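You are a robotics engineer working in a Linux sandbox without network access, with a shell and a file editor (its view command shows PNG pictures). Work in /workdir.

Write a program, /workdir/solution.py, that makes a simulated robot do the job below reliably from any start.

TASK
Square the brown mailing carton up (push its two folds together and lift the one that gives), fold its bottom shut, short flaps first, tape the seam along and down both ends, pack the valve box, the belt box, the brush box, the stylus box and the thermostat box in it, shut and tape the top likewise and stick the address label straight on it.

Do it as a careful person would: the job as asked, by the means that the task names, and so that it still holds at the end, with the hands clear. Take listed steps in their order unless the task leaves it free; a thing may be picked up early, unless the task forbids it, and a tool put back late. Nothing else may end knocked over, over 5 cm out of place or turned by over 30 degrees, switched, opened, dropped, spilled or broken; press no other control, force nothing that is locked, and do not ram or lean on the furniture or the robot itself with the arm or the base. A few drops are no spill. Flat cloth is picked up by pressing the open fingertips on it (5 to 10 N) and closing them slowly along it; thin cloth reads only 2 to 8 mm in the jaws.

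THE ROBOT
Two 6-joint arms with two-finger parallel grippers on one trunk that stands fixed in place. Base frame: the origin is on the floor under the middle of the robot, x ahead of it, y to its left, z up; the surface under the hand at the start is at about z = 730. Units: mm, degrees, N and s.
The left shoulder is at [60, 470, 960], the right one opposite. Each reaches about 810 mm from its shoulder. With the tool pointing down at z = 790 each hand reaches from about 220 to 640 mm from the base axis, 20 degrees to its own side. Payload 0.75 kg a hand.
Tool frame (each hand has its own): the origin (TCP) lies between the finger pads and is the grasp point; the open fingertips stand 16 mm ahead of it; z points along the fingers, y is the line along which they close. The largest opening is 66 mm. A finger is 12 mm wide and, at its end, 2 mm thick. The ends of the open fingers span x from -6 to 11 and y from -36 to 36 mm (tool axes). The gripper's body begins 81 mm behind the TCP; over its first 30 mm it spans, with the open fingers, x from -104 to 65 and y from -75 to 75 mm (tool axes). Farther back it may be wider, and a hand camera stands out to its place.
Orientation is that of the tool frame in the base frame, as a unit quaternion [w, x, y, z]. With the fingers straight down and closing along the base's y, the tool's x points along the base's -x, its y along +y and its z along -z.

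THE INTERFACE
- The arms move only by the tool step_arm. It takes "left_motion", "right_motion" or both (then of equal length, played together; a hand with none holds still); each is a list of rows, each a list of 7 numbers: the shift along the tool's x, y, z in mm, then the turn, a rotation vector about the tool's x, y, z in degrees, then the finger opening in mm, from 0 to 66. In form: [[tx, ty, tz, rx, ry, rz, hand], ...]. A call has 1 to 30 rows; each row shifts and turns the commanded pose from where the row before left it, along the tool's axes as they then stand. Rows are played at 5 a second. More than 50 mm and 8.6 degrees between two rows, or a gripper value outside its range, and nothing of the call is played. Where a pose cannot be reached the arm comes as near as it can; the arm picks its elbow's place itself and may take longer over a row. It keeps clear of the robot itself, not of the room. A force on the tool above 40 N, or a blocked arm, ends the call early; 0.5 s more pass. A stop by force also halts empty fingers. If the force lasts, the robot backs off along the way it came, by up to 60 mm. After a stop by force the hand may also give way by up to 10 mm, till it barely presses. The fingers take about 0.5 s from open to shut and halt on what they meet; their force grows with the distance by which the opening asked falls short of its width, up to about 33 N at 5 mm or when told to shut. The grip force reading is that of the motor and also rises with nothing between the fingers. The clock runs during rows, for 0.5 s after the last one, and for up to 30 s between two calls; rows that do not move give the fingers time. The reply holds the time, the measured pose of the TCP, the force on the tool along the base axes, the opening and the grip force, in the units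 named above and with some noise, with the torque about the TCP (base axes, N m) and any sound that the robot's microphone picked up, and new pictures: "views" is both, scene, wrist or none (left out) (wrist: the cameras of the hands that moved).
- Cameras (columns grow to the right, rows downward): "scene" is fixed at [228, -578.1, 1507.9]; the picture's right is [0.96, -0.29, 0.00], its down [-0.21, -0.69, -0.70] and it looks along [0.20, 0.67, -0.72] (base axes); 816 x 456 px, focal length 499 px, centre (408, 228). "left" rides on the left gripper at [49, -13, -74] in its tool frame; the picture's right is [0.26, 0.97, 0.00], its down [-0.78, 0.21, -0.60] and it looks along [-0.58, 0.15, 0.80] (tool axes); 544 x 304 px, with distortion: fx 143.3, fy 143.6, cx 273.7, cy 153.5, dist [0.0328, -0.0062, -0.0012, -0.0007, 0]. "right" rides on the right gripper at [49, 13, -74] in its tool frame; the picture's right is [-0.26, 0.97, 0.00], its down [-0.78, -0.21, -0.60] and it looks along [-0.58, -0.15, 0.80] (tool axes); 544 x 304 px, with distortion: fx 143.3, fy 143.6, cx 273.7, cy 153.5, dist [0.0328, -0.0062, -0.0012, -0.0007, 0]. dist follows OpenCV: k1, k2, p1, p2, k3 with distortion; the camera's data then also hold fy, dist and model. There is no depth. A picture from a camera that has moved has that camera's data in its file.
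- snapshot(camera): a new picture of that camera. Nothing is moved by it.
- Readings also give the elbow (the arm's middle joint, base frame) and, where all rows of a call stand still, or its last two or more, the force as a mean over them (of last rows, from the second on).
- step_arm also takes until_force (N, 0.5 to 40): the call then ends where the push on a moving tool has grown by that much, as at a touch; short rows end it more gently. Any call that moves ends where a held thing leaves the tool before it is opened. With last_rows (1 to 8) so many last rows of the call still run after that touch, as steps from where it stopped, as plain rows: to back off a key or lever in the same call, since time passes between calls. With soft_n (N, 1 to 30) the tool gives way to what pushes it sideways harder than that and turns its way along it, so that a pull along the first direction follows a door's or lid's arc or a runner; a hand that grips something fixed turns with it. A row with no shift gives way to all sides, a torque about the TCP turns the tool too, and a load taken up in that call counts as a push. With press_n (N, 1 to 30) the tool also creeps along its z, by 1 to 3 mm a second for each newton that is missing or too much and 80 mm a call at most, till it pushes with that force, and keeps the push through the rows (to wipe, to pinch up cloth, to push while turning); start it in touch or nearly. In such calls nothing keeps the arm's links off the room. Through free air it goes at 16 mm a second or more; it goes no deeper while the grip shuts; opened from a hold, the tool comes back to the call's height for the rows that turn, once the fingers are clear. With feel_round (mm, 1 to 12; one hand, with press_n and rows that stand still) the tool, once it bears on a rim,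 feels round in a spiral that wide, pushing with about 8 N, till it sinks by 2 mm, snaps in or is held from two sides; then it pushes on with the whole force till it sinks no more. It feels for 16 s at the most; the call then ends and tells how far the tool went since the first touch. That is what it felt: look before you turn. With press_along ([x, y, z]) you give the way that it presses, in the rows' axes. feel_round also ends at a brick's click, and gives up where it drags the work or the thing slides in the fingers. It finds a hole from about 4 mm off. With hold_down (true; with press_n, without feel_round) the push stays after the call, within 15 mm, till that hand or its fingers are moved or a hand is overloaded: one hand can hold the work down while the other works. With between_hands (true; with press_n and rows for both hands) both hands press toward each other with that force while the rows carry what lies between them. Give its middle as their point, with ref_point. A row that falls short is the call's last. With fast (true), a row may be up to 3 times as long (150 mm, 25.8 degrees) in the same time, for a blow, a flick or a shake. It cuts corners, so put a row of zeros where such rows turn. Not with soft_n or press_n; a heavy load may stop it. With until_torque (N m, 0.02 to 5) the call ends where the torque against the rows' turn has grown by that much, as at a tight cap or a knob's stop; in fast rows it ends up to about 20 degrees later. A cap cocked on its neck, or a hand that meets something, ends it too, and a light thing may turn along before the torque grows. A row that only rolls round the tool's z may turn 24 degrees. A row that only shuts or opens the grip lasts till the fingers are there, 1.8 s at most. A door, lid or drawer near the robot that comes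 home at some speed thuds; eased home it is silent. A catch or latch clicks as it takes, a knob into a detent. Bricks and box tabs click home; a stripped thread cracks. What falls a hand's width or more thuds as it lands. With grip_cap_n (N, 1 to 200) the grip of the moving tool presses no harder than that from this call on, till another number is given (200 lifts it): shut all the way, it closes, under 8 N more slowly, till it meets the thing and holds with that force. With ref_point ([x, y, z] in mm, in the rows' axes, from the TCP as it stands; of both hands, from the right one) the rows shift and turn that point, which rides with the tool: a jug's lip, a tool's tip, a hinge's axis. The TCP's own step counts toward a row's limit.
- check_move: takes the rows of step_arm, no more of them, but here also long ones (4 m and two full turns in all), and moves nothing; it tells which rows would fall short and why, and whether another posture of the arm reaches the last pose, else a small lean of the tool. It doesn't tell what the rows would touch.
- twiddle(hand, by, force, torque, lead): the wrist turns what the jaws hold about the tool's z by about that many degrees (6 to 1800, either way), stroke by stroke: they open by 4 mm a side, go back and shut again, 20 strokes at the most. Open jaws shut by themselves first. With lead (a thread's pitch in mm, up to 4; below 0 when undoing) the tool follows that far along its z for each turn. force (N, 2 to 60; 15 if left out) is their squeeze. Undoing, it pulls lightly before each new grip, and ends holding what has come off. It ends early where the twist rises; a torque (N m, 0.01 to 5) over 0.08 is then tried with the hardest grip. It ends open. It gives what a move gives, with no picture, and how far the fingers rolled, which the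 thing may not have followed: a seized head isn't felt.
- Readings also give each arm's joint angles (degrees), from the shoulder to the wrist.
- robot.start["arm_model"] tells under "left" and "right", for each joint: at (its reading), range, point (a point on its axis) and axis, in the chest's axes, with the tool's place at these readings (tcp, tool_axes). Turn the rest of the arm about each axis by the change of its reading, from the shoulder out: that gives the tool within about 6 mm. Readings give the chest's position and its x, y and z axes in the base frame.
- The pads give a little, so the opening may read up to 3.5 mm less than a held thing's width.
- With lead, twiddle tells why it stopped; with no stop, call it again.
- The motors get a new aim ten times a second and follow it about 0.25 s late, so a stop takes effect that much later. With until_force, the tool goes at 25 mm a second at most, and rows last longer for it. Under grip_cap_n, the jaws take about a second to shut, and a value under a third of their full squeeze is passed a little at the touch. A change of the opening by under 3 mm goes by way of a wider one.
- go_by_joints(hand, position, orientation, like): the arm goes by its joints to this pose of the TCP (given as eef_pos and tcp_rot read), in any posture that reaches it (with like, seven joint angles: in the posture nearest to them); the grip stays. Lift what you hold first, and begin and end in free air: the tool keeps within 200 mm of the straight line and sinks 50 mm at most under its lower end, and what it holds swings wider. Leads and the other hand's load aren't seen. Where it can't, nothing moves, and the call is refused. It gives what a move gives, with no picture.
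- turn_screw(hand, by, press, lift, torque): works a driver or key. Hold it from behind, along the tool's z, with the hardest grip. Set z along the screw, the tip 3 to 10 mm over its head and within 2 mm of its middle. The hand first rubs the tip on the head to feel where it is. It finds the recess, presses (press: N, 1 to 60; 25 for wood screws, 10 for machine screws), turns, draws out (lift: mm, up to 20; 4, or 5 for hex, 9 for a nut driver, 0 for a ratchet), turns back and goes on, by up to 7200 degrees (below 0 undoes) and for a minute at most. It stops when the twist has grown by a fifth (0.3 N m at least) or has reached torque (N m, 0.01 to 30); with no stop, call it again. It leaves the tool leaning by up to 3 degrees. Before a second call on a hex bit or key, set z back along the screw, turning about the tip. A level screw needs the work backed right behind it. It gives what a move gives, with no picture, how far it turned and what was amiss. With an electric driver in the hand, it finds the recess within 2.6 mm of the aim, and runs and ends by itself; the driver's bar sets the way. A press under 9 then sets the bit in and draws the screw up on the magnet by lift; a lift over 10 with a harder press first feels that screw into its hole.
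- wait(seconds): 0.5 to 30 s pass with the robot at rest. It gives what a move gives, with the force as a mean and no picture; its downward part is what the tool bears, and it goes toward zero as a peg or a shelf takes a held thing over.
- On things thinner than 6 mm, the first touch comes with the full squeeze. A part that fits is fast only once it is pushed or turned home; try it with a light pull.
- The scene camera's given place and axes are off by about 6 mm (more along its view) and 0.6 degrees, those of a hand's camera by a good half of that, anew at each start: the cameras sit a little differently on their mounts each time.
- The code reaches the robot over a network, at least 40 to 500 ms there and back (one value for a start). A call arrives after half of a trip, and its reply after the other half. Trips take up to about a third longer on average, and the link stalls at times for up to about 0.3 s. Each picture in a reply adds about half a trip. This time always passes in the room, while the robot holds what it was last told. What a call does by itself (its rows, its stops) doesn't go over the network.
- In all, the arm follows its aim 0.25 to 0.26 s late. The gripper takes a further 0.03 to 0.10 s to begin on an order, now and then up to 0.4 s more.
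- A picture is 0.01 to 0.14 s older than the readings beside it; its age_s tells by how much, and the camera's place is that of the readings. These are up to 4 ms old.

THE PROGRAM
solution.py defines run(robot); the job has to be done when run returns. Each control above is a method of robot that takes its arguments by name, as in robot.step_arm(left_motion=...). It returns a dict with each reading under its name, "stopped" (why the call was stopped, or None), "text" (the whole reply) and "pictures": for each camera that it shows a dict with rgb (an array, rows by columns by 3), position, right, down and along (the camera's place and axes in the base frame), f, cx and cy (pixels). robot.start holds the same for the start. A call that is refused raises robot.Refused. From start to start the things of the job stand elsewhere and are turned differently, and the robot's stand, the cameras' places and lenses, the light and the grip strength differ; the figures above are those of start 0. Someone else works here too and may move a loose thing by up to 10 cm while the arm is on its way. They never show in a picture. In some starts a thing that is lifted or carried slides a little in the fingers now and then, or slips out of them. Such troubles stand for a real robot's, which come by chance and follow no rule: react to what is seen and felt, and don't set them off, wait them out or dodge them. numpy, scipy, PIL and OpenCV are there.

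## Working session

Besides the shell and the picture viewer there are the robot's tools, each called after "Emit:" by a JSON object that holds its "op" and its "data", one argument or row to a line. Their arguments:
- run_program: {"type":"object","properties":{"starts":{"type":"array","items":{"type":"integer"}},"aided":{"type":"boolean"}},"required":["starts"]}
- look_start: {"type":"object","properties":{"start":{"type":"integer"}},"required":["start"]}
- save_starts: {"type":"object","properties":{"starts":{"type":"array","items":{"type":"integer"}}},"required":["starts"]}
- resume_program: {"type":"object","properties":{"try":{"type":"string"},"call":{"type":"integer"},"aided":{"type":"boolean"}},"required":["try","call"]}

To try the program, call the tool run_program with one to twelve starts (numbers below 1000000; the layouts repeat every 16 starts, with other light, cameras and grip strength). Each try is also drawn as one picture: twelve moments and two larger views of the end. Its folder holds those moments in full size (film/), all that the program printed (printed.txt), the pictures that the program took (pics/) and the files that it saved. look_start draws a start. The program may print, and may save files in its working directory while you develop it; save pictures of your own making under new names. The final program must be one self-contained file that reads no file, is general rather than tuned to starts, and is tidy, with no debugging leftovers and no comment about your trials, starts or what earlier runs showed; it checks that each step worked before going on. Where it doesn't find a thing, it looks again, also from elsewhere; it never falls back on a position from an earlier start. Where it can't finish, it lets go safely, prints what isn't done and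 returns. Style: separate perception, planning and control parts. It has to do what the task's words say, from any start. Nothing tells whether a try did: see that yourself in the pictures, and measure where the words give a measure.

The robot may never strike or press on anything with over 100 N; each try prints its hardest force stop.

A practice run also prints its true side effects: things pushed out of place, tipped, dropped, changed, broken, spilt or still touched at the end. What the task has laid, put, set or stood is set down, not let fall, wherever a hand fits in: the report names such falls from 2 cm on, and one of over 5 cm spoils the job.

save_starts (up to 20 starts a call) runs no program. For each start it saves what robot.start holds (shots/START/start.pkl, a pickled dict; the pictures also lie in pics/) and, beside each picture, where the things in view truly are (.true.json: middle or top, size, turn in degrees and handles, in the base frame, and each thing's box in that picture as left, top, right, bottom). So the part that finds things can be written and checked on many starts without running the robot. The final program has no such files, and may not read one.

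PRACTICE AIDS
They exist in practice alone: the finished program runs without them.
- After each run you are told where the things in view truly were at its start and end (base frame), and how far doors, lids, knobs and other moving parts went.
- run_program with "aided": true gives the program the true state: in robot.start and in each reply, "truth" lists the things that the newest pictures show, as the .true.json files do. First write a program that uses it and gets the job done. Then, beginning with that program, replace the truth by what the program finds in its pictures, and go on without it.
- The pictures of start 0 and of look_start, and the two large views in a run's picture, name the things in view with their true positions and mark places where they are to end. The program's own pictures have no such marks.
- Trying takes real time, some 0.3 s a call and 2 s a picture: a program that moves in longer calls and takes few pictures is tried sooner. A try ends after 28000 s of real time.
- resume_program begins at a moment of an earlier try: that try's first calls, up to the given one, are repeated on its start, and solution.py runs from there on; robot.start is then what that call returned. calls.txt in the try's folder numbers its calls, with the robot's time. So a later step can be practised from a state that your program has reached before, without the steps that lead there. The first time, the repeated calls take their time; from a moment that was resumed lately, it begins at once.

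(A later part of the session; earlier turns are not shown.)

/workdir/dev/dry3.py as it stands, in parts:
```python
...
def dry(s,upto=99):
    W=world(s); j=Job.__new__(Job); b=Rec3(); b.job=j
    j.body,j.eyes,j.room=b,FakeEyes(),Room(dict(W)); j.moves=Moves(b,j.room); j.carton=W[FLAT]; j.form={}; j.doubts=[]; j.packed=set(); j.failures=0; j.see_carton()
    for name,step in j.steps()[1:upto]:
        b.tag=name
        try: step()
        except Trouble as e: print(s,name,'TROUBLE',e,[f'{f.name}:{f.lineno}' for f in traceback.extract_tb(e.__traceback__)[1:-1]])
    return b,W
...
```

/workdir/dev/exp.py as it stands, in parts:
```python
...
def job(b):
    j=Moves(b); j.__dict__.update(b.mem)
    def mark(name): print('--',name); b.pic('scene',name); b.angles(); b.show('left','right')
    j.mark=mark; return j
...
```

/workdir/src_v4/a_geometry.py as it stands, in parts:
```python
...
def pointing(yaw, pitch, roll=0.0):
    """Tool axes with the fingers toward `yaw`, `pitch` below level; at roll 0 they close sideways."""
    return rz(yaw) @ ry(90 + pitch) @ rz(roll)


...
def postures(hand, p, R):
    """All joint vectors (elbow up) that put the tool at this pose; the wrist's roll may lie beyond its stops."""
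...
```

```bash
cd /workdir; cat src/e_job.py src/d1_layout.py
```

```text
# ======================================================================================
# The job: each step looks, acts and checks; one that fails is begun again from a new look
# ======================================================================================

# Joint angles (left, right) from which the hand cameras see the whole table, spread so that they show the joints' offsets.
SURVEY = [((-12, 11, 129, 89, -40, -38), (53, -3, 123, 52, 31, 21)), ((-11, 15, 105, -28, 72, -33), (61, 16, 99, -17, 64, -82)),
          ((-69, 8, 108, 20, 47, -105), (40, 38, 59, 9, 109, 12)), ((-65, 2, 128, 62, 40, 90), (45, -1, 111, -11, 95, 73)),
          ((-58, 18, 99, 16, 106, 66), (19, 2, 135, -84, -27, 46)), ((-40, 29, 77, -17, 68, 136), (3, 12, 107, 20, 68, 58)),
          ((-25, 0, 100, 0, 80, 0), (5, 0, 100, 0, 80, 0))]
VIEWPOINTS = [(0, 320, 57), (20, 280, 68), (-15, 360, 50)]      # aside, distance, pitch
END_ON = [(35, 270, 45), (25, 300, 52), (40, 240, 45)]
RAISED = dict(left=0, right=0, near=0, far=0)


class Undone(Trouble):
    """The work of an earlier step has to be done again."""

    def __init__(self, why, step):
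        super().__init__(why)
        self.step = step


class Job:
    def __init__(self, robot):
        self.body = Body(robot)
        self.eyes = Eyes(self.body)
        self.room = Room({})
        self.moves = Moves(self.body, self.room)
        self.carton, self.form, self.views = None, {}, []
        self.doubts = []        # the places and forms that the carton may have, if a move on it has not been checked
        self.packed = set()
        self.failures = 0       # of the step in hand

    # ---- looking ----

    def survey(self):
        body, views = self.body, []
        for hand in SIDE:
            body.anchor(hand)
        for shift in np.zeros(6), vec(-5, -6, 0, 0, 8, 15):
            for left, right in SURVEY:
                body.swing(0, left=left + shift, right=right + shift)
                body.wait(0.5)
                views += self.eyes.shoot('left', 'right')
            body.swing(**PARK)
            views += self.eyes.shoot('scene')
            things = self.eyes.calibrate(views)
            if things:
                break
        else:
            raise Trouble('not all things of the job are to be seen')
        for hand in SIDE:
            body.arms[hand].offset = self.eyes.rigs[hand][:6].copy()
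            body.anchor(hand)
        self.room.things, self.doubts = things, [(things[FLAT], {})]

    def expect(self, place, form):
        self.carton, self.form = place, form
        shape = carton_shape(form)
        self.room.carton = (place, shape.low, shape.high)

    def intend(self, place=None, **angles):
        """Notes where the next move is to take the carton, and which of its angles it is to change."""
        self.doubts = [(place or self.carton, {**self.form, **angles})] + [(self.carton, self.form)] * (place is not None)

    def see_carton(self, good=lambda form: True, viewpoints=VIEWPOINTS, hands=tuple(HANDS)):
        """Finds the carton, from ever new viewpoints till it is seen to be `good`, and tells whether it is."""
        options, found = self.doubts or [(self.carton, self.form)], False
        self.expect(*options[0])
        for k, viewpoint in enumerate(viewpoints):
            height = self.room.carton[2][2]
            self.moves.gaze(*viewpoint, **{hand: self.carton.point(60 * HANDS[hand], 0, 0.6 * height) for hand in hands})
            self.views = self.eyes.shoot(*hands)
            seen = self.eyes.likeliest(self.views, options, 60 + 50 * k, 20 + 12 * k)
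            if seen:
                (place, angles), form = seen
                self.expect(place, {**form, 'skew': angles['skew']} if angles.get('skew', 90) < 70 else {})
                self.doubts, found = [], True
                if good(angles):
                    return True
        if not found:
            raise Trouble('the carton is not to be seen as it should be')
        return False

    def see(self, hand, shape, reach=120, turn=45):
        """Finds a thing anew with one hand's camera."""
        guess = self.room.things[shape]
        for viewpoint in VIEWPOINTS:
            self.moves.gaze(*viewpoint, **{hand: guess.origin})
            place = self.eyes.find(self.eyes.shoot(hand), shape, guess, reach, turn)
            if place:
                self.room.things[shape] = place
                return place
        raise Trouble('it is not to be seen')

    def last_look(self, shape, place, *cameras):
        """Just before a first touch: the thing's place as seen from close by, if it still is about where it was."""
        seen = self.eyes.confirm(self.eyes.shoot(*cameras), shape, place)
        if seen is None:
            raise Trouble('it has been moved')
        return seen

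    @property
    def rim(self):
        return self.carton.shifted(0, 0, self.form['rim'])

    @property
    def upright(self):
        return self.form.get('rim') == FOOT_RIM

    # ---- the steps ----

    def clear_flat(self):
        """Draws the flat carton to where both hands have room at its folds."""
        spot = self.room.choose(SQUARING)
        for slack in 11, 11, 14, 18:
            if self.room.shortfall(SQUARING, self.carton, spot) < slack:
                return
            self.intend(spot)
            self.moves.slide_flat(self.carton, spot, lambda: self.last_look(FLAT, self.carton, *HANDS))
            self.see_carton()
        raise Trouble('the flat carton does not come to a free place')

    def square(self):
        if not self.form:
            self.clear_flat()
        skew = self.form.get('skew', 90)
        if skew > 12:
            flat = self.carton.shifted(78 - 80 * cos_sin(skew)[1], 0, 0) if self.form else self.carton
            self.intend(flat.shifted(-110, 0, 0), skew=0)
            self.doubts.append((flat.shifted(-50, 0, 0), dict(skew=40)))
            self.moves.square_up(flat, 90 - skew, lambda: self.last_look(FLAT, flat, *HANDS))
            if not self.see_carton(lambda form: form.get('skew', 90) <= 12):
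                raise Trouble('the carton has not stayed square')

    def stand(self):
        if 'rim' not in self.form:
            if self.form.get('skew', 90) > 15:
                raise Undone('the carton has fallen flat', self.square)
            goal = self.room.choose(PACKING)
            self.intend(goal, rim=HEAD_RIM, skew=0, **RAISED)
            self.moves.stand_on_head(self.carton, goal)
            if not self.see_carton(lambda form: 'rim' in form):
                raise Trouble('the carton does not stand')

    def bring(self, station):
        """Moves the standing carton to where the next work can be done. A tube with no flap folded is limp and is spared that."""
        goal, limp = self.room.choose(station), not self.upright and self.form['left'] == 0
        for slack in 10, 15, 25:
            if self.room.shortfall(station, self.carton, goal) < slack + 15 * limp:
                return
            self.intend(goal, skew=0)
            self.moves.carry(self.carton, goal, self.upright)
            self.see_carton()
        raise Trouble('the carton does not come to its place')

    def flare(self):
        self.bring(PACKING)
        folded = self.form['near'] > 0
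        angle = 95 if self.upright or folded else 62
        self.intend(near=-0.55 * angle, far=-0.55 * angle)
        self.moves.flare_long_flaps(self.rim, angle, folded)
        if not self.see_carton(lambda form: max(form['near'], form['far']) < 0):
            raise Trouble('a flap has not stayed open')

    def fold_short(self):
        self.bring(PACKING)
        self.intend(left=90, right=90)
        self.moves.fold_short_flaps(self.rim, self.upright)
        self.see_carton()

    def fold_long(self):
        self.bring(PACKING)
        self.intend(near=51, far=51)
        try:
            self.moves.fold_long_flaps(self.rim, self.upright)
        except Trouble as trouble:
            raise Undone(trouble, self.flare if self.failures % 2 else self.fold_long)
        self.see_carton()

    def tape(self):
        self.bring(TAPING)
        self.intend()
        self.moves.hold_shut(self.rim)
        self.moves.mark('held')
        self.check_shut()
        gun = self.see('right', GUN)
        self.moves.take_gun(gun, lambda: self.last_look(GUN, gun, 'right'))
        self.moves.tape(self.rim)
        self.moves.park('left')
        self.moves.put_gun_back()
        self.intend(near=90, far=90)
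        if not self.see_carton(lambda form: self.eyes.taped(self.views, self.rim) > 0.7, END_ON):
            self.form.update(near=51, far=51)
            raise Trouble('the tape does not cover the seam and its ends')

    def check_shut(self):
        """With the left hand on the long flaps: both have to lie flat. One that stands up has shoved the carton aside."""
        for viewpoint in VIEWPOINTS:
            self.moves.gaze(*viewpoint, right=self.rim.point(60, 0, -40))
            seen = self.eyes.carton(self.eyes.shoot('right'), {**self.form, 'near': 90, 'far': 90}, self.carton, 20, 10)
            if seen and min(seen[1]['near'], seen[1]['far']) > 45 and seen[0].gap(self.carton) < 18:
                return self.expect(self.carton.toward(seen[0], 0.7), self.form)
        raise Undone('a long flap does not lie flat', self.fold_long)

    def turn_over(self):
        if not self.upright:
            goal = self.room.choose(PACKING)
            self.intend(goal, rim=FOOT_RIM, skew=0, **RAISED)
            self.moves.turn_over(self.carton, goal)
            if not self.see_carton(lambda form: form['rim'] == FOOT_RIM):
                raise Trouble('the carton is still upside down')

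    def pack(self, name):
        if name in self.packed:
            return
        shape, size = BOX_SHAPES[name], BOXES[name]
        self.bring(PACKING)
        box = self.see('left', shape)
        self.moves.pick(name, box, size, lambda place: self.last_look(shape, place, 'left'))
        self.moves.stow(name, size, self.carton)
        del self.room.things[shape]
        self.packed.add(name)

    def label(self):
        def spot():
            self.see_carton(hands=['left'])
            return self.rim.shifted(0, -41, 1.5)

        self.bring(PACKING)
        label = self.see('right', LABEL)
        self.moves.take_label(label, lambda: self.eyes.confirm(self.eyes.shoot('right'), LABEL, label))
        self.moves.lay_label(self.rim.shifted(0, -41, 1.5), spot)
        self.see_carton()
        self.moves.rub_label(self.rim.shifted(0, -41, 1.5))
        self.see_carton()
        self.eyes.find(self.views, LABEL, self.rim.shifted(0, -41, 2), 50, 40)

    def steps(self):
        def shutting(side):
            return [(f'fold the short {side} flaps', self.fold_short), (f'fold the long {side} flaps', self.fold_long),
                    (f'tape the {side}', self.tape)]

        return [('find the things', self.survey), ('square the carton up', self.square), ('stand it on its top flaps', self.stand),
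                ('spread the long bottom flaps', self.flare), *shutting('bottom'),
                ('turn the carton over', self.turn_over), ('spread the long top flaps', self.flare),
                *((f'pack the {name} box', partial(self.pack, name)) for name in BOXES),
                ('see the packed carton', self.see_carton), *shutting('top'), ('stick the label on', self.label),
                ('clear the hands', self.moves.park)]

    # ---- running the steps ----

    def run(self, at=0):
        """Goes through the steps, and gives the names of those that are left undone."""
        steps = self.steps()
        tries = [0] * len(steps)
        while at < len(steps):
            (name, step), self.failures = steps[at], tries[at]
            self.moves.begin(at, name)
            try:
                if self.doubts:
                    self.see_carton()
                step()
                at += 1
            except (Trouble, self.body.robot.Refused) as trouble:
                print(f'Trouble with "{name}": {trouble}')
                self.moves.let_go()
                tries[at] += 1
                if tries[at] == 4:
                    break
                if isinstance(trouble, Undone):
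                    at = max(k for k in range(at + 1) if steps[k][1] == trouble.step)
        return [name for name, _ in steps[at:]]


def run(robot):
    undone = Job(robot).run()
    print('Not done: ' + ', '.join(undone) if undone else 'The carton is packed, taped and labelled.')
# ======================================================================================
# Planning, part 1: where on the table the carton is worked on
# ======================================================================================

def ring(us, vs, z):
    """Points about 25 mm apart round a level rectangle."""
    along, across = (np.linspace(*ends, 2 + int(ends[1] - ends[0]) // 25) for ends in (us, vs))
    return np.vstack([block(along, vs, [z]), block(us, across, [z])])


class Station:
    """What a part of the job asks of the carton's place, in the carton's frame: the points that carton and hands
    sweep, those that need the table under them, and the places that the wrists must reach."""

    def __init__(self, x, y, yaw, swept, resting, wrists):
        self.wish, self.swept, self.resting, self.wrists = Place((x, y, TABLE_Z), yaw), np.vstack(swept), resting, wrists


SQUARING = Station(380, -80, -90,
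                   [ring((-215, 190), (-131, 131), 0), ring((-302, -190), (-31, 31), 18), ring((-345, -190), (-75, 75), 55),
                    ring((190, 225), (-31, 31), 5), ring((190, 309), (-50, 50), 58), ring((190, 327), (-75, 75), 90)],
                   block((-190, 190), (-85, 85), [0]), [('right', (-30, 0, 310))])
PACKING = Station(360, 55, -76,
                  [ring((-150, 140), (-90, 90), 0), ring((-200, 113), (-90, 90), 30), ring((113, 285), (-109, -43), 40),
                   ring((113, 333), (-112, 57), 65), ring((-293, 250), (-50, 50), 72), ring((-113, 113), (-152, 152), 95)],
                  block((-60, 60), (-70, 70), [0]), [('right', (99, -58, 440)), ('left', (6, 0, 400)), ('left', (-149, 175, 400))])
TAPING = Station(385, -30, -57,
                 [ring((-125, 125), (-90, 90), 0), ring((-165, 165), (-40, 40), 65), ring((-240, 230), (-50, 50), 92)],
                 np.vstack([block((-113, 113), [0], [0]), block((-60, 60), (-80, 80), [0])]),
                 [('right', (-257, -193, 309)), ('left', (-143, 166, 410)), ('right', (262, 0, 320))])


def distance(points, place, low, high):
    """How far points lie outside a block; negative inside it."""
    beyond = np.maximum(low - place.local(points), place.local(points) - high)
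    return np.linalg.norm(np.maximum(beyond, 0), axis=-1) + np.minimum(beyond.max(-1), 0)


GRIPPER = np.vstack([block((-6, 11), (-35, 0, 35), [16]), block((-15, 15), (-75, 0, 75), (-111, -81)),
                     block((-104, -60), (-21, 21), (-128, -92)), block([65], (-25, 25), (-111, -66)),
                     block((-28, 28), (-28, 28), (-140, -190, -235))])


class Room:
    """The table and what stands on it: `things` maps shapes to places, `carton` is the block that the carton fills."""

    def __init__(self, things):
        self.things, self.carton = things, None
        self.carried = {hand: np.zeros((0, 3)) for hand in SIDE}

    def blocks(self):
        things = self.things
        return [(Place(TABLE_Z * Z, 0), (-400, -700, -100), (175, 700, 103)),       # the robot's stand
                (things[TABLE], (415, -820, -50), (700, -200, 60)),                 # the cluttered back of the table
                (things[TABLE], (490, -820, -50), (700, -390, 290)),
                (things[TABLE], (208, 3, -50), (700, 110, 900)),                    # the partition at its left end
                (things[LABEL], (-36, -60, -120), (86, 60, 3)), (things[LABEL], (-57, -38, -20), (0, 38, 3)),
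                (things[GUN], (-14, -62, -50), (153, 63, 56)), (things[GUN], (-157, -29, -50), (0, -6, 44)),
                (things[BOARD], (-100, -150, -50), (100, 150, 9)),
                *((things[shape], vec(*BOXES[name]) * (-0.5, -0.5, -1), vec(*BOXES[name]) * (0.5, 0.5, 1))
                  for name, shape in BOX_SHAPES.items() if shape in things)]

    def strain(self, station, origins, yaw):
        """For an array of origins: by how much the station lacks room, table and reach there."""
        def spread(points):
            return origins[:, None] + np.asarray(points, float) @ rz(yaw).T

        swept = spread(station.swept)
        lacks = [20 - distance(swept, *solid).min(1) for solid in self.blocks()]
        lacks.append(-self.things[TABLE].local(spread(station.resting))[..., 0].min(1))
        lacks += [0.6 * (np.linalg.norm(spread([wrist])[:, 0] - shoulder(hand), axis=1) - 545) for hand, wrist in station.wrists]
        return np.linalg.norm(np.maximum(lacks, 0), axis=0)

    def choose(self, station):
        """The place near the wished one that suits the station best."""
        wish = best = station.wish
        for step in (24, 8, 3):
            span = np.arange(-3, 4) * step
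            origins, options = best.origin + block(span, span, [0]), []
            for turned in best.yaw + span / 6:
                cost = (self.strain(station, origins, turned) ** 2 + (np.linalg.norm(origins - wish.origin, axis=1) / 10) ** 2
                        + ((turned - wish.yaw) / 1.5) ** 2)
                options.append((cost.min(), Place(origins[cost.argmin()], turned)))
            best = min(options, key=lambda option: option[0])[1]
        return best

    def shortfall(self, station, place, best):
        """By how much the place is worse than the best one."""
        here, there = (self.strain(station, p.origin[None], p.yaw)[0] for p in (place, best))
        return here - there

    def detour(self, flat, goal):
        """The place by way of which the flat carton slides to the goal with the least rubbing on other things."""
        def cost(via):
            path = [a.toward(b, share) for a, b in ((flat, via), (via, goal)) for share in np.linspace(0.1, 1, 8)]
            points = np.array([place.origin + ring((-190, 190), (-131, 131), 4) @ place.R.T for place in path])
            rubbing = sum((np.maximum(10 - distance(points, *solid).min(1), 0) ** 2).sum() for solid in self.blocks())
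            return rubbing + flat.gap(via) + via.gap(goal)

        middle = flat.toward(goal, 0.5)
        return min((Place(middle.origin + shift, flat.toward(goal, share).yaw)
                    for shift in block((0, -25, -50, 20), (0, 25, 50, 80, -25), [0]) for share in (0.5, 0.1, 1)), key=cost)

    def gap(self, points):
        return min(points[:, 2].min() - TABLE_Z, *(distance(points, *solid).min() for solid in self.blocks() + [self.carton] if solid))

    def leeway(self, moving, **joints):
        """How near the moving arms come to anything, the other arm included, in this posture."""
        clouds = {}
        for hand, q in joints.items():
            points, _, tcp, R = chain(hand, q)
            forearm = np.linspace(points[2], points[3], 5) - 30 * Z
            clouds[hand] = np.vstack([tcp + np.vstack([GRIPPER, self.carried[hand]]) @ R.T, forearm])
        return min(self.gap(np.vstack([clouds[hand] for hand in moving])),
                   np.linalg.norm(clouds['left'][:, None] - clouds['right'], axis=2).min() - 15)

    def route(self, starts, goals):
        """The legs of a swing that keeps clear: straight if that will do, else with the arms raised on the way."""
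        def posture(a, b, share):
            return {**starts, **{hand: between(a[hand], b[hand], share) for hand in goals}}

        def raised(joints, by):
            return {hand: np.maximum(joints[hand] - vec(0, by, 0, 0, 0, 0), JOINT_LOW + 20 * vec(0, 1, 0, 0, 0, 0)) for hand in goals}

        def spare(joints):
            """The leeway beyond what is asked, which grows with the distance from the swing's ends."""
            asked = (leeway + 0.25 * min(np.linalg.norm(forward(hand, joints[hand])[0] - forward(hand, end[hand])[0]) for hand in goals)
                     for end, leeway in ends)
            return self.leeway(goals, **joints) - min(42, *asked)

        ends, options = [(end, self.leeway(goals, **end)) for end in (starts, {**starts, **goals})], []
        for first, last in (0, 0), (12, 0), (0, 12), (15, 15), (30, 10), (10, 30), (30, 30), (45, 45):
            legs = [raised(starts, first)] * (first > 0) + [raised(goals, last)] * (last > 0) + [goals]
            options.append((min(spare(posture(a, b, share)) for a, b in zip([starts] + legs, legs)
                                for share in np.linspace(0, 1, 3 + int(max(np.abs(b[h] - a[h]).max() for h in goals) / 8))), legs))
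            if options[-1][0] >= -5:
                break
        return max(options, key=lambda option: option[0])[1]
```

```bash
cd /workdir; cat src/c1_vision.py src/c2_eyes.py; cat dev/gchk.py
```

```text
# ======================================================================================
# Perception, part 1: solid models of the things are fitted to their outlines in the pictures
# ======================================================================================

TABLE_Z = 730.0
TABLE_CHROMA = vec(-0.275, -0.09)
# Colours in the plane of (log red / green, log blue / green): hue, its leeway, least and greatest saturation.
PAINTS = {'table': (-162, 32, 0.13, 0.45), 'card': (-62, 30, 0.14, 0.52), 'red': (-5, 24, 0.4, 9), 'blue': (135, 30, 0.3, 9),
          'green': (-150, 28, 0.4, 9), 'yellow': (-85, 11, 0.4, 9), 'orange': (-58, 15, 0.55, 9)}
FINGER = np.array([(x, y, z) for z, xs, ys in ((17, (-6, 11), (0, 3)), (-30, (-12, 18), (0, 18)), (-45, (-12, 26), (0, 25)),
                                               (-78, (-20, 26), (0, 22))) for x in xs for y in ys], float)
RIG_SPREAD = {'left': [4] * 6 + [0.35] * 3 + [3] * 3, 'right': [4] * 6 + [0.35] * 3 + [3] * 3, 'scene': [0.6] * 3 + [7] * 3}


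def sample(image, pixels):
    """The image's values at an array of pixel places; zero outside it."""
    flat = pixels.reshape(-1, 2).astype(np.float32)
    padded = np.resize(flat, (-(-len(flat) // 1024), 1024, 2))
    values = cv2.remap(image, padded, None, cv2.INTER_LINEAR)
    return values.reshape(-1, *image.shape[2:])[:len(flat)].reshape(*pixels.shape[:-1], *image.shape[2:])


class View:
    """One picture and its camera. A `rig` corrects the joint readings and the camera's mount."""

    def __init__(self, camera, picture, reply):
        self.camera, self.cast, self.table = camera, np.zeros(2), None
        self.rgb = cv2.GaussianBlur(picture['rgb'].astype(np.float32), (0, 0), 0.7)
        self.focal, self.centre = vec(picture['f'], picture.get('fy', picture['f'])), vec(picture['cx'], picture['cy'])
        self.lens = picture.get('dist', np.zeros(5))
        self.mount = vec(*picture['position']), np.array([picture['right'], picture['down'], picture['along']]).T
        if camera in SIDE:
            self.q, self.opening = read_joints(reply, camera), reply[camera + '_grip_width']
            tcp, R = forward(camera, self.q)
            self.mount = (self.mount[0] - tcp) @ R, R.T @ self.mount[1]
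        self.adjust(np.zeros(12))

    def adjust(self, rig):
        """Sets the camera's pose, and masks the hand's own fingers."""
        self.pose, self.maps, self.clear = self.pose_with(rig), {}, np.ones(self.rgb.shape[:2], np.float32)
        if self.camera in SIDE:
            tcp, tool = forward(self.camera, self.q + rig[:6])
            for side in (1, -1):
                finger = tcp + ((FINGER + self.opening / 2 * Y) * (1, side, 1)) @ tool.T
                cv2.fillConvexPoly(self.clear, cv2.convexHull(self.project(finger).astype(np.int32)), 0)
            self.clear = cv2.erode(self.clear, np.ones((9, 9), np.uint8))

    def pose_with(self, rig):
        p, R = self.mount[0] + rig[-3:], rot(rig[-6:-3]) @ self.mount[1]
        if self.camera in SIDE:
            tcp, tool = forward(self.camera, self.q + rig[:6])
            return tcp + tool @ p, tool @ R
        return p, R

    def project(self, points, pose=None):
        p, R = pose or self.pose
        local = (points - p) @ R
        flat = local[..., :2] / np.maximum(local[..., 2:], 1e-3)
        x, y = np.moveaxis(np.clip(flat, -3, 3), -1, 0)
        k1, k2, p1, p2 = self.lens[:4]
        r2 = np.minimum(x * x + y * y, 6)
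        scale = 1 + k1 * r2 + k2 * r2 * r2 + 2 * p1 * y + 2 * p2 * x
        return np.stack([x * scale + p2 * r2, y * scale + p1 * r2], -1) * self.focal + self.centre

    def over_table(self, points):
        """Whether the green table lies behind these points; the wooden floor has the carton's own colour."""
        if self.table is None:
            return np.ones(len(points), bool)
        eye = self.pose[0]
        u, v, _ = self.table.local(eye + (points - eye) * (eye[2] - TABLE_Z) / np.maximum(eye[2] - points[:, 2:], 1)).T
        return (u > 8) & (u < 440) & (v < -8) & (v > -1160)

    def rays(self, pixels):
        """The directions in which these pixels look."""
        flat = bent = (pixels - self.centre) / self.focal
        for _ in range(4):
            r2 = np.minimum((flat ** 2).sum(-1, keepdims=True), 6)
            flat = bent / (1 + self.lens[0] * r2 + self.lens[1] * r2 * r2)
        return np.insert(flat, 2, 1, axis=-1) @ self.pose[1].T

    def chroma(self):
        level = np.log(self.rgb + 6)
        return level[..., [0, 2]] - level[..., [1]] - self.cast

    def paint(self, names):
        """A map that is 1 where the picture has one of these colours, -1 where it has another and 0 where it can't tell."""
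        if names not in self.maps:
            a, b = np.moveaxis(self.chroma(), 2, 0)
            depth, margins = np.hypot(a, b), []
            for name in names.split():
                if name == 'white':
                    margins.append(np.minimum(0.14 - depth, (self.rgb[..., 1] - 95) / 400))
                else:
                    hue, leeway, least, most = PAINTS[name]
                    aside = depth * np.radians(leeway - np.abs(wrap(bearing((a, b)) - hue)))
                    margins.append(np.minimum.reduce([depth - least, most - depth, aside]))
            self.maps[names] = (np.clip(np.max(margins, 0) / 0.05, -1, 1) * self.clear).astype(np.float32)
        return self.maps[names]


def colour_cast(views):
    """By how much one camera's pictures show the green table off its own colour."""
    chroma, centre = np.concatenate([view.chroma()[::3, ::3].reshape(-1, 2) for view in views]), TABLE_CHROMA
    for radius in (0.15, 0.1, 0.07, 0.07):
        centre = np.median(chroma[np.linalg.norm(chroma - centre, axis=1) < radius], axis=0)
    return centre - TABLE_CHROMA


def block(us, vs, zs):
    return np.array([(u, v, z) for u in us for v in vs for z in zs], float)


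def wedge(vs, *ends):
    """A plate whose height changes along u; each end is (u, lower z, upper z)."""
    return np.vstack([block([u], vs, zs) for u, *zs in ends])


def drum(u, v, radius, zs):
    return np.array([vec(u, v, z) + radius * heading(angle) for angle in range(0, 360, 15) for z in zs])


class Shape:
    """A thing as convex solids of one colour."""

    def __init__(self, paint, solids, step=8.0):
        self.paint, self.step = paint, step
        self.solids = [ConvexHull(s) for s in solids]
        self.low, self.high = np.vstack(solids).min(0), np.vstack(solids).max(0)

    def hides(self, eye, points):
        """Whether the rays from the eye through these points meet the thing."""
        met = np.zeros(len(points), bool)
        for hull in self.solids:
            slope, height = (points - eye) @ hull.equations[:, :3].T, hull.equations @ np.append(eye, 1)
            reach = -height / np.where(np.abs(slope) < 1e-9, 1e-9, slope)
            met |= np.where(slope < 0, reach, 0).max(1) < np.where(slope >= 0, reach, np.inf).min(1)
        return met

    def outline(self, eye, step):
        """Points on the outline as seen from the eye, with the outward direction and the edge's own."""
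        rows = []
        for hull in self.solids:
            facing = hull.equations @ np.append(eye, 1) > 0
            for face, corner in zip(*np.nonzero(facing[:, None] & ~facing[hull.neighbors])):
                a, b = hull.points[np.delete(hull.simplices[face], corner)]
                out = unit(cross(b - a, a - eye))
                out *= np.sign(out @ (a - hull.points.mean(0)))
                count = round(np.linalg.norm(b - a) / step)
                rows += [(a + (b - a) * (i + 0.5) / count, out, unit(b - a)) for i in range(count)]
        rows = np.array(rows).reshape(-1, 3, 3)
        return rows[~self.hides(eye, rows[:, 0] + 0.3 * rows[:, 1]) & ~self.hides(eye, rows[:, 0] + 4 * rows[:, 1])]


def search(views, shape, guess, reach, turn, step):
    """The place, on a grid about the guess, at which the shape's outline has its colour inside and not outside."""
    span = np.arange(-np.ceil(reach / step), np.ceil(reach / step) + 1) * step
    shifts = np.stack(np.meshgrid(span, span, [0.0]), -1).reshape(-1, 1, 3)
    radius = max(np.linalg.norm(hull.points[:, :2], axis=1).max() for hull in shape.solids)
    best = (-np.inf, guess)
    for yaw in guess.yaw + np.linspace(-turn, turn, 2 * int(np.ceil(np.radians(turn) * radius / step / 1.5)) + 1):
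        place, score = Place(guess.origin, yaw), np.zeros(len(shifts))
        for view in views:
            rows = shape.outline(place.local(view.pose[0]), max(2.5 * step, shape.step)) @ place.R.T
            if len(rows):
                inside, outside = (sample(view.paint(shape.paint), view.project(place.origin + rows[:, 0] + way * rows[:, 1] + shifts))
                                   for way in (-step, step))
                score += (np.minimum(inside, -outside) + 0.25 * (inside - outside)).sum(1)
        best = max(best, (score.max(), Place(place.origin + shifts[score.argmax(), 0], yaw)), key=lambda b: b[0])
    return best[1]


def edges(view, shape, place, window):
    """For the outline's points in view: the point, the pixel of the edge found near it, the normal, and whether one was."""
    rows = shape.outline(place.local(view.pose[0]), shape.step)
    points, out, along = np.moveaxis(rows @ place.R.T, 1, 0)
    pixels = view.project(place.origin + points)
    seen = sample(view.clear, pixels) > 0.99
    if not seen.any():
        return np.zeros((0, 3)), np.zeros((0, 2)), np.zeros((0, 2)), seen[seen]
    points, out, along, pixels = place.origin + points[seen], out[seen], along[seen], pixels[seen]
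    normals = (view.project(points + along) - pixels) @ np.array([[0, 1], [-1, 0]])
    normals /= np.linalg.norm(normals, axis=1, keepdims=True) + 1e-9
    normals *= np.sign(((view.project(points + out) - pixels) * normals).sum(1, keepdims=True))
    steps = np.arange(-window - 3, window + 3.1, 0.5)
    line = pixels[:, None] + steps[:, None] * normals[:, None]
    colour, paint = sample(view.rgb, line), sample(view.paint(shape.paint), line)
    slope = np.linalg.norm(colour[:, 2:] - colour[:, :-2], axis=2)[:, 4:-4]
    fits = np.minimum(paint[:, :-10], -paint[:, 10:])
    peak = (slope[:, 1:-1] >= slope[:, :-2]) & (slope[:, 1:-1] > slope[:, 2:])
    merit = peak * np.sqrt(slope[:, 1:-1]) * fits[:, 1:-1] / (1 + (steps[6:-6] / window) ** 2)
    row, k = np.arange(len(pixels)), merit.argmax(1) + 1
    before, top, after = slope[row, k - 1], slope[row, k], slope[row, k + 1]
    offset = steps[5:-5][k] + np.clip(0.25 * (before - after) / (before - 2 * top + after - 1e-6), -0.5, 0.5)
    return rows[seen, 0], pixels + offset[:, None] * normals, normals, (merit.max(1) > 0) & (fits[row, k] > 0.2)


def fit(views, things, windows, rigs=None):
    """Moves the places in `things`, a dict of shape: place, onto the pictures' edges; and the cameras' rigs too if given."""
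    shapes, cameras = list(things), list(rigs or ())
    ends = np.cumsum([3 * len(shapes)] + [len(rigs[camera]) for camera in cameras])
    spread = np.concatenate([[60, 60, 20] * len(shapes)] + [RIG_SPREAD[camera] for camera in cameras])
    for window in windows:
        normal, pull = np.diag(spread ** -2.0), np.zeros(len(spread))
        pull[ends[0]:] = -np.concatenate([[]] + [rigs[camera] for camera in cameras]) / spread[ends[0]:] ** 2
        for view in views:
            nudged = [view.pose_with(rigs[view.camera] + 0.01 * e) for e in np.eye(len(rigs[view.camera]))] if rigs else []
            for k, shape in enumerate(shapes):
                place = things[shape]
                local, pixels, normals, found = edges(view, shape, place, window)
                if not found.any():
                    continue
                arms, pixels, normals = local[found] @ place.R.T, pixels[found], normals[found]

                def miss(shift=0.0, pose=None):
                    return ((view.project(place.origin + arms + shift, pose) - pixels) * normals).sum(1)

                now, slopes = miss(), np.zeros((len(arms), len(spread)))
                for j, shift in enumerate((X, Y, np.radians(np.cross(Z, arms)))):
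                    slopes[:, 3 * k + j] = (miss(0.01 * shift) - now) / 0.01
                for j, pose in enumerate(nudged):
                    slopes[:, ends[cameras.index(view.camera)] + j] = (miss(pose=pose) - now) / 0.01
                weight = 0.2 / (1 + (4 * now / max(window, 3)) ** 2)
                normal += slopes.T @ (weight[:, None] * slopes)
                pull -= slopes.T @ (weight * now)
        step = np.linalg.solve(normal, pull)
        for k, shape in enumerate(shapes):
            things[shape] = Place(things[shape].origin + (*step[3 * k:3 * k + 2], 0), things[shape].yaw + step[3 * k + 2])
        for camera, start, end in zip(cameras, ends, ends[1:]):
            rigs[camera] += step[start:end]
        for view in views if rigs else ():
            view.pose = view.pose_with(rigs[view.camera])
    return np.sqrt(np.diag(np.linalg.inv(normal)))


def agreement(views, shape, place, window=2):
    """The share of the outline in view that lies on an edge of the right colour, and how many points do."""
    hits = total = 0
    for view in views:
        local, _, _, found = edges(view, shape, place, window)
        hits += found.sum()
        total += (found | view.over_table(place.origin + local @ place.R.T)).sum()
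    return hits / max(total, 1), hits


def moulded(views, paint, make, place, form, spreads):
    """Fits a jointed thing's silhouette to the area that has its colour. `make(**form)` gives its solids, and `spreads` says
    how far each of the form's angles may be from the expected one. Gives the place and the form that fit best."""
    evidence = []
    for view in views:
        colour = view.paint(paint)[::2, ::2]
        pixels = 2 * np.indices(colour.shape)[::-1].reshape(2, -1).T
        telling = view.over_table(view.pose[0] + 100 * view.rays(pixels)).reshape(colour.shape)
        evidence.append(np.where(telling, colour, np.minimum(colour, 0)))

    def unpack(x):
        return Place(place.origin + (*x[:2], 0), place.yaw + x[2]), {**form, **{k: form[k] + d for k, d in zip(spreads, x[3:])}}

    def score(x):
        at, angles = unpack(x)
        solids = [at.origin + (solid[:, None] + solid).reshape(-1, 3) / 2 @ at.R.T for solid in make(**angles)]
        total = -12 * np.abs(x[3:] / list(spreads.values())).sum()
        for view, colour in zip(views, evidence):
            mask = np.zeros(colour.shape, np.uint8)
            for solid in solids:
                cv2.fillConvexPoly(mask, cv2.convexHull((8 * view.project(solid)).astype(np.int32)), 1, shift=4)
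            total += colour[cv2.erode(mask, np.ones((2, 2), np.uint8)) > 0].sum()
        return total

    x = np.zeros(3 + len(spreads))
    best, axes = score(x), np.diag([12, 12, 6, *(spread / 3 for spread in spreads.values())])
    for scale, leaps in (1, (1, -1, 2, -2, 3, -3)), (0.5, (1, -1)), (0.5, (1, -1, 3, -3, 5, -5)), (0.25, (1, -1)), (0.12, (1, -1)):
        for axis in [*axes, axes[2] + 6 * np.eye(len(x))[3], *axes[:4]]:
            tried = [x + scale * leap * axis for leap in leaps]
            best, x = max([(best, x)] + [(score(t), t) for t in tried], key=lambda option: option[0])
    return unpack(x)
# ======================================================================================
# Perception, part 2: the things of the job. Their frames lie on the table unless told otherwise
# ======================================================================================

BOXES = {'valve': (104, 38, 38), 'belt': (84, 55, 24), 'brush': (66, 42, 28), 'stylus': (50, 36, 22), 'thermostat': (46, 46, 32)}
BOX_PAINTS = {'valve': 'red', 'belt': 'blue', 'brush': 'green', 'stylus': 'yellow', 'thermostat': 'orange'}
BOX_SHAPES = {name: Shape(BOX_PAINTS[name] + ' white', [block((-0.5, 0.5), (-0.5, 0.5), (0, 1)) * size], step=5)
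              for name, size in BOXES.items()}

TABLE = Shape('table', [block((0, 700), (-1170, 0), (-0.2, 0))], step=16)
BOARD = Shape('card', [block((-100, 100), (-150, 150), (0, 9))])
LABEL = Shape('white', [block((-57, 57), (-38, 38), (0, 0.3))], step=6)
GUN = Shape('red orange', [drum(38, 11, 52, (4, 54)), block((-155, -25), (-28.5, -6.5), (14, 44))], step=6)
FLAT = Shape('card', [wedge((-50, 50), (-189.5, 0, 7), (190.5, 7, 12.5)), block((-186, 27), (-131, 131), (0, 3)),
                      wedge((-128, 128), (-187, 4.5, 7.5), (-33, 9.5, 12.5)), block((-27, 187), (-131.5, 131.5), (9.5, 12.5)),
                      wedge((-128, 128), (33, 1, 4), (187, 6, 9))])

# The erected carton: u runs along its length from its left end to its right one. The rims are the long flaps' hinges.
HEAD_RIM, FOOT_RIM = 182.0, 103.0
CARTON_PAINT = 'card orange'
SPREADS = {'skew': 20, 'near': 90, 'far': 90}


def lying(skew):
    """The opened carton on its front wall, with the end walls leaning to the right by this angle."""
    c, s = cos_sin(skew)
    return [np.vstack([block((shift - 112, shift + 112), (-130, 130), [z]) for shift, z in ((-80 * s, 0), (80 * s, 3 + 163 * c))])]


def standing(rim, skew, left, right, near, far):
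    """The carton on its top flaps or on its bottom. The upper flaps are at 0 degrees when upright and at 90 when shut."""
    c, s = cos_sin(skew)
    along, across = 113 * X, 83 * vec(s, c, 0)
    solids = [np.array([a * along + b * across + z * Z for a in (-1, 1) for b in (-1, 1) for z in (0, rim)])]
    for angle, middle, hinge in (left, -along, across), (right, along, across), (near, -across, along), (far, across, along):
        inward = unit(cross(Z, hinge)) * -np.sign(cross(Z, hinge) @ middle)
        c, s = cos_sin(angle)
        solids.append(np.array([middle + rim * Z + a * hinge + b * (c * Z + s * inward) + t * (c * inward - s * Z)
                                for a in (-0.97, 0.97) for b in (0, 79) for t in (0, 3)]))
    return solids


def carton_solids(**form):
    return standing(**form) if 'rim' in form else lying(**form)


def carton_shape(form):
    """The carton's shape for its form: no entry when flat, only the skew when opened, and all angles when it stands."""
    return Shape(CARTON_PAINT, carton_solids(**form)) if form else FLAT


class Eyes:
    """Takes pictures, calibrates the arms and cameras on them, and finds things in them."""

    def __init__(self, body):
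        self.body, self.table = body, None
        self.rigs = {camera: np.zeros(len(spread)) for camera, spread in RIG_SPREAD.items()}
        self.casts = {camera: np.zeros(2) for camera in RIG_SPREAD}

    def shoot(self, *cameras):
        views = [View(camera, self.body.robot.snapshot(camera=camera)['pictures'][camera], self.body.reply) for camera in cameras]
        return self.correct(views)

    def correct(self, views):
        for view in views:
            view.cast, view.table = self.casts[view.camera], self.table
            view.adjust(self.rigs[view.camera])
        return views

    @staticmethod
    def match(views, shape, guess, reach=110, turn=35):
        """The best place for the shape near the guess, the share of its outline that fits there, and how many points do."""
        size = max(np.linalg.norm(hull.points[:, :2], axis=1).max() for hull in shape.solids)
        step, results = np.clip(size / 7, 7, 15), []
        for widely in False, True:
            start = search(views, shape, guess, reach, turn, step) if widely else guess
            things = {shape: search(views, shape, start, step, min(turn, np.degrees(3 * step / size)), step / 3)}
            fit(views, things, (6, 4, 3, 2))
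            results.append((things[shape], *agreement(views, shape, things[shape])))
            if results[-1][1] > 0.75 and results[-1][2] > 25:
                break
        return max(results, key=lambda result: result[1] * result[2])

    def find(self, views, shape, guess, reach=110, turn=35, share=0.5):
        place, fitting, count = self.match(views, shape, guess, reach, turn)
        return place if fitting >= share and count >= 14 else None

    def carton(self, views, form, guess, reach, turn):
        """The carton's place and angles, given those to be expected, and how well they fit; None if the pictures don't show it so."""
        place = self.match(views, carton_shape(form), guess, reach, turn)[0]
        if form:
            place, form = moulded(views, CARTON_PAINT, carton_solids, place, form, {k: SPREADS[k] for k in SPREADS if k in form})
        shape = carton_shape(form)
        things = {shape: place}
        fit(views, things, (3, 2))
        fitting, count = agreement(views, shape, things[shape])
        return (things[shape], form, fitting) if fitting >= 0.55 and count >= 40 else None

    def likeliest(self, views, options, reach, turn):
        """Of several (place, form) that the carton may have, the best fitting: its place and angles as seen, and the form."""
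        found = []
        for guess, form in options:
            seen = self.carton(views, form, guess, reach, turn)
            if seen:
                found.append((seen[2] + 0.08 * (form is options[0][1]), seen[:2], form))
                if seen[2] > 0.72:
                    break
        return max(found, key=lambda f: f[0])[1:] if found else None

    def confirm(self, views, shape, place):
        """The place refined on these pictures, or None if they show that the thing is not about there."""
        seen, fitting, count = self.match(views, shape, place, 12, 6)
        return seen if fitting >= 0.3 and seen.gap(place, min(shape.high[0], 120)) < 14 else None

    @staticmethod
    def taped(views, rim):
        """The least share, of the seam and of 35 mm down each end, that is seen to have the tape's deeper colour."""
        path = np.array([s for s in range(-148, 149, 4) if abs(abs(s) - 113.5) > 7], float)
        on_top = np.abs(path) < 113.5
        points = rim.origin + np.stack([path.clip(-113.5, 113.5), 0 * path, np.minimum(115 - np.abs(path), 1.5)], 1) @ rim.R.T
        normals = np.where(on_top[:, None], Z, np.sign(path)[:, None] * rim.R[:, 0])
        seen, taped = np.zeros((2, len(path)), bool)
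        for view in views:
            pixels, sight = view.project(points + np.multiply.outer([-50, 0, 50], rim.R[:, 1])[:, None]), view.pose[0] - points
            clear = (sample(view.clear, pixels[1]) > 0.99) & ((sight * normals).sum(1) > 0.2 * np.linalg.norm(sight, axis=1))
            near, middle, far = np.linalg.norm(sample(view.chroma().astype(np.float32), pixels), axis=2)
            seen |= clear
            taped |= clear & (middle > np.maximum(near, far) + 0.1)
        return min(taped[part].sum() / max(seen[part].sum(), 3) for part in (on_top, path < -113.5, path > 113.5))

    def calibrate(self, views):
        """Works out the joint offsets and camera mounts together with the places of all things. None if one is missing."""
        self.casts = {camera: colour_cast([view for view in views if view.camera == camera]) for camera in self.rigs}
        self.correct(views)
        left, right = ([view for view in views if view.camera == hand] for hand in SIDE)
        things = {FLAT: search(views, FLAT, Place((400, -40, TABLE_Z), -92), 160, 45, 22),
                  TABLE: search(views, TABLE, Place((240, 567, TABLE_Z), 0), 130, 0, 20)}
        fit(views, things, (20, 16, 12, 8, 6, 4), self.rigs)
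        self.correct(views)
        table = things[TABLE]
        things[LABEL] = self.find(right, LABEL, table.shifted(340, -840, 75), 130, 45, 0.4)
        things[GUN] = self.find(right, GUN, table.shifted(220, -990, 0), 140, 60, 0.4)
        for shape in BOX_SHAPES.values():
            things[shape] = self.find(left, shape, table.shifted(210, -200, 9), 190, 90, 0.4)
        if None in things.values():
            return None
        middle = np.mean([things[shape].point(0, 0, -9) for shape in BOX_SHAPES.values()], axis=0)
        things[BOARD] = self.match(views, BOARD, Place(middle, things[BOX_SHAPES['valve']].yaw + 90), 25, 10)[0]
        fit(views, things, (5, 3, 2, 2), self.rigs)
        self.table = things[TABLE]
        self.correct(views)
        return things if min(agreement(side, FLAT, things[FLAT])[0] for side in (left, right)) > 0.5 else None
from dry3 import *
for s in map(int,sys.argv[1:]):
    b,W=dry(s,2); m=b.job.moves
    g,held=m.gun_grasp(W[GUN]); q=inverse('right',g.tcp,g.R); tip,lift=m.tipping(held,q)
    def nz(q): R=forward('right',q)[1]; return round(np.degrees(np.arcsin((R@GUN_TO_TOOL[2])[2])))
    path=m.gun_swing(lift[-1][0]); o=[nz(between(a,c,t)) for a,c in zip(path,path[1:]) for t in (0,.25,.5,.75)]+[nz(path[-1])]
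    print(s,'gun',W[GUN].origin[:2].round(),round(W[GUN].yaw),'q',q.round(),'aloft',lift[-1][0].round(),'n',nz(lift[0][0]),o)
print(JOINT_LOW,JOINT_HIGH)
```

```bash
cd /workdir/dev; cat dry3.py; cat > gchk2.py <<'E'
from dry3 import *
for s in range(16):
    b,W=dry(s,2); m=b.job.moves
    gun=W[GUN]; o=[]
    for sl in (0,10,14,18):
        R=pointing(0,90+sl,180)
        g=gun.way(GUN_GRIP,R,at=np.zeros(3))
        o.append([q.round() for q in postures('right',g.tcp,g.R) if q[4]>0])
    print(s,gun.origin[:2].round(),round(gun.yaw),*o)
E
timeout 500 python3 gchk2.py
```

```text
from dry2 import *
import exp
RNG=np.random.default_rng(int(os.environ.get('SEED',0))); NOISE=float(os.environ.get('NOISE',0))
exp.print=print0=lambda *a,**k:None
class FakeEyes:
    def shoot(s,*c): return []
    last=None
    def carton(s,v,form,guess,*a):
        k=tuple(v for n,v in form.items() if n!='skew'); big=k!=s.last and form.get('near',0) not in(0,90); s.last=k
        d=RNG.uniform(-1,1,3)*NOISE*((10,10,12) if big else (4,4,3)); return guess.shifted(d[0],d[1],0,turn=d[2]),form,1
    likeliest=Eyes.likeliest
    def find(s,v,shape,guess,*a): return guess
    def confirm(s,v,shape,place): return place
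    def __getattr__(s,k): return lambda *a,**kw: True
class Rec3(Rec):
    carton=property(lambda s:s.job.room.carton and (s.job.room.carton[0],s.job.room.carton[1:]))
    def twist(s,h): return 2
    def width(s,h): return 22 if h=='right' else BOXES[s.tag.split()[2]][1]-2 if s.tag.startswith('pack') else 0
def dry(s,upto=99):
    W=world(s); j=Job.__new__(Job); b=Rec3(); b.job=j
    j.body,j.eyes,j.room=b,FakeEyes(),Room(dict(W)); j.moves=Moves(b,j.room); j.carton=W[FLAT]; j.form={}; j.doubts=[]; j.packed=set(); j.failures=0; j.see_carton()
    for name,step in j.steps()[1:upto]:
        b.tag=name
        try: step()
        except Trouble as e: print(s,name,'TROUBLE',e,[f'{f.name}:{f.lineno}' for f in traceback.extract_tb(e.__traceback__)[1:-1]])
    return b,W
def report(b,W,margin=12):
    out={}; things=dict(W)
    for tag,where,swing,rec,carton in b.log:
        if tag.startswith('pack'): things.pop(BOX_SHAPES[tag.split()[2]],None)
        B=Room(things).blocks(); names=['slab','back','leaflet','wall','feeder','label','gun','handle','board']+['box']*5; w={}
        for h,(P,Q,moving) in rec.items():
            if not moving: continue
            P=P.reshape(-1,3)
            for n,(p,lo,hi) in list(zip(names,B))+([('carton',(carton[0],*carton[1]))] if swing and carton else []):
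                if (n in('gun','handle') and (where.startswith(('take_gun','put_gun')))) or (n in ('label','feeder') and where.startswith('take_label')) or (n=='board' and where.startswith('pick')): continue
                d=distance(P,p,lo,hi).min()
                if d<margin+6*swing: w[h[0]+':'+n]=d
            if Q[:,2].min()<38: w[h[0]+':q3']=Q[:,2].min()
            if np.abs(Q[:,4]).min()<8 and not swing: w[h[0]+':q5']=np.abs(Q[:,4]).min()
            if np.abs(Q[:,[3,5]]).max()>174: w[h[0]+':lim']=180-np.abs(Q[:,[3,5]]).max()
            if np.abs(np.diff(Q,axis=0)).max()>18: w[h[0]+':step']=-np.abs(np.diff(Q,axis=0)).max()
        gap=min(np.linalg.norm(l[:,None]-r[None],axis=2).min() for l,r in zip(rec['left'][0],rec['right'][0]))
        if gap<20+10*swing: w['hands']=gap
        for k,d in w.items(): key=(tag.replace(' the','').replace(' ','_')[:14],where.split(':')[0]+'~'*swing,k); out[key]=min(out.get(key,999),d)
    return out
if __name__=='__main__':
    allw={}
    for s in map(int,sys.argv[1:]) if sys.argv[1:] else range(16):
        b,W=dry(s)
        for k,d in report(b,W).items(): allw.setdefault(k,[]).append(f'{s}={d:.0f}')
    print('time',b.t)
    for k,v in allw.items(): print(*k,*v)
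0 [ 440. -430.] -14 [array([   6.,   24.,  125.,   -0.,   31., -160.])] [array([   4.,   28.,  117.,    4.,   44., -166.])] [array([   4.,   30.,  114.,    5.,   50., -167.])] [array([   3.,   32.,  111.,    6.,   55., -168.])]
1 [ 584. -379.] -5 [array([   9.,   42.,   86.,   -0.,   51., -165.])] [array([   8.,   48.,   75.,    3.,   67., -168.])] [array([   8.,   51.,   70.,    3.,   73., -168.])] [array([   8.,   54.,   65.,    4.,   79., -169.])]
2 [ 367. -430.] 4 [array([   4.,   17.,  140.,   -0.,   23., -179.])] [array([   4.,   21.,  133.,    0.,   36., -180.])] [array([   4.,   23.,  130.,    0.,   42., -180.])] [array([   4.,   25.,  127.,    0.,   47., -180.])]
3 [ 431. -474.] 7 [array([ -5.,  23., 126.,   0.,  31., 168.])] [array([ -4.,  27., 118.,  -3.,  44., 171.])] [array([ -3.,  29., 115.,  -3.,  49., 172.])] [array([ -3.,  31., 112.,  -4.,  55., 173.])]
4 [ 436. -436.] -5 [array([   4.,   23.,  126.,   -0.,   31., -171.])] [array([   3.,   27.,  118.,    2.,   44., -173.])] [array([   2.,   29.,  115.,    3.,   50., -174.])] [array([   2.,   32.,  112.,    3.,   55., -174.])]
5 [ 409. -503.] 4 [array([-10.,  21., 130.,   0.,  28., 166.])] [array([ -9.,  25., 123.,  -3.,  42., 170.])] [array([ -8.,  27., 120.,  -4.,  47., 171.])] [array([ -8.,  29., 117.,  -5.,  52., 172.])]
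6 [ 541. -458.] 1 [array([ -1.,  36., 100.,   0.,  44., 178.])] [array([ -1.,  41.,  90.,  -0.,  59., 179.])] [array([ -1.,  43.,  86.,  -0.,  65., 179.])] [array([ -1.,  46.,  81.,  -0.,  71., 179.])]
7 [ 510. -364.] 9 [array([  11.,   33.,  105.,   -0.,   42., -177.])] [array([  11.,   38.,   96.,    0.,   56., -178.])] [array([  11.,   40.,   92.,    1.,   62., -178.])] [array([  11.,   43.,   88.,    1.,   67., -178.])]
8 [ 463. -440.] 17 [array([ -0.,  27., 118.,   0.,  35., 163.])] [array([  1.,  31., 110.,  -4.,  49., 167.])] [array([  2.,  33., 106.,  -4.,  54., 168.])] [array([  2.,  36., 103.,  -5.,  59., 169.])]
9 [ 409. -414.] 9 [array([  6.,  21., 131.,   0.,  28., 177.])] [array([  6.,  25., 123.,  -1.,  42., 178.])] [array([  6.,  27., 120.,  -1.,  47., 178.])] [array([  6.,  29., 117.,  -1.,  52., 178.])]
10 [ 515. -361.] 10 [array([  11.,   34.,  104.,   -0.,   42., -179.])] [array([  11.,   39.,   94.,    0.,   57., -179.])] [array([  11.,   41.,   90.,    0.,   63., -179.])] [array([  11.,   44.,   86.,    0.,   68., -179.])]
11 [ 448. -481.] -7 [array([  -4.,   25.,  123.,   -0.,   32., -177.])] [array([  -4.,   29.,  115.,    1.,   46., -178.])] [array([  -4.,   31.,  112.,    1.,   51., -178.])] [array([  -4.,   33.,  108.,    1.,   57., -178.])]
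12 [ 346. -446.] -4 [array([   2.,   14.,  145.,   -0.,   20., -174.])] [array([   2.,   18.,  138.,    2.,   34., -176.])] [array([   1.,   20.,  135.,    2.,   39., -176.])] [array([   1.,   22.,  132.,    2.,   43., -177.])]
13 [ 513. -421.] 10 [array([  3.,  33., 106.,   0.,  41., 173.])] [array([  4.,  37.,  97.,  -1.,  55., 174.])] [array([  4.,  40.,  93.,  -2.,  61., 175.])] [array([  4.,  42.,  89.,  -2.,  67., 175.])]
14 [ 436. -449.] 20 [array([ -2.,  24., 124.,   0.,  32., 158.])] [array([  0.,  28., 116.,  -5.,  45., 164.])] [array([  1.,  30., 113.,  -6.,  50., 165.])] [array([  1.,  32., 110.,  -7.,  55., 166.])]
15 [ 363. -409.] 9 [array([  8.,  17., 140.,   0.,  23., 178.])] [array([  8.,  21., 133.,  -0.,  36., 179.])] [array([  8.,  23., 130.,  -0.,  42., 179.])] [array([  8.,  25., 127.,  -1.,  47., 179.])]
```

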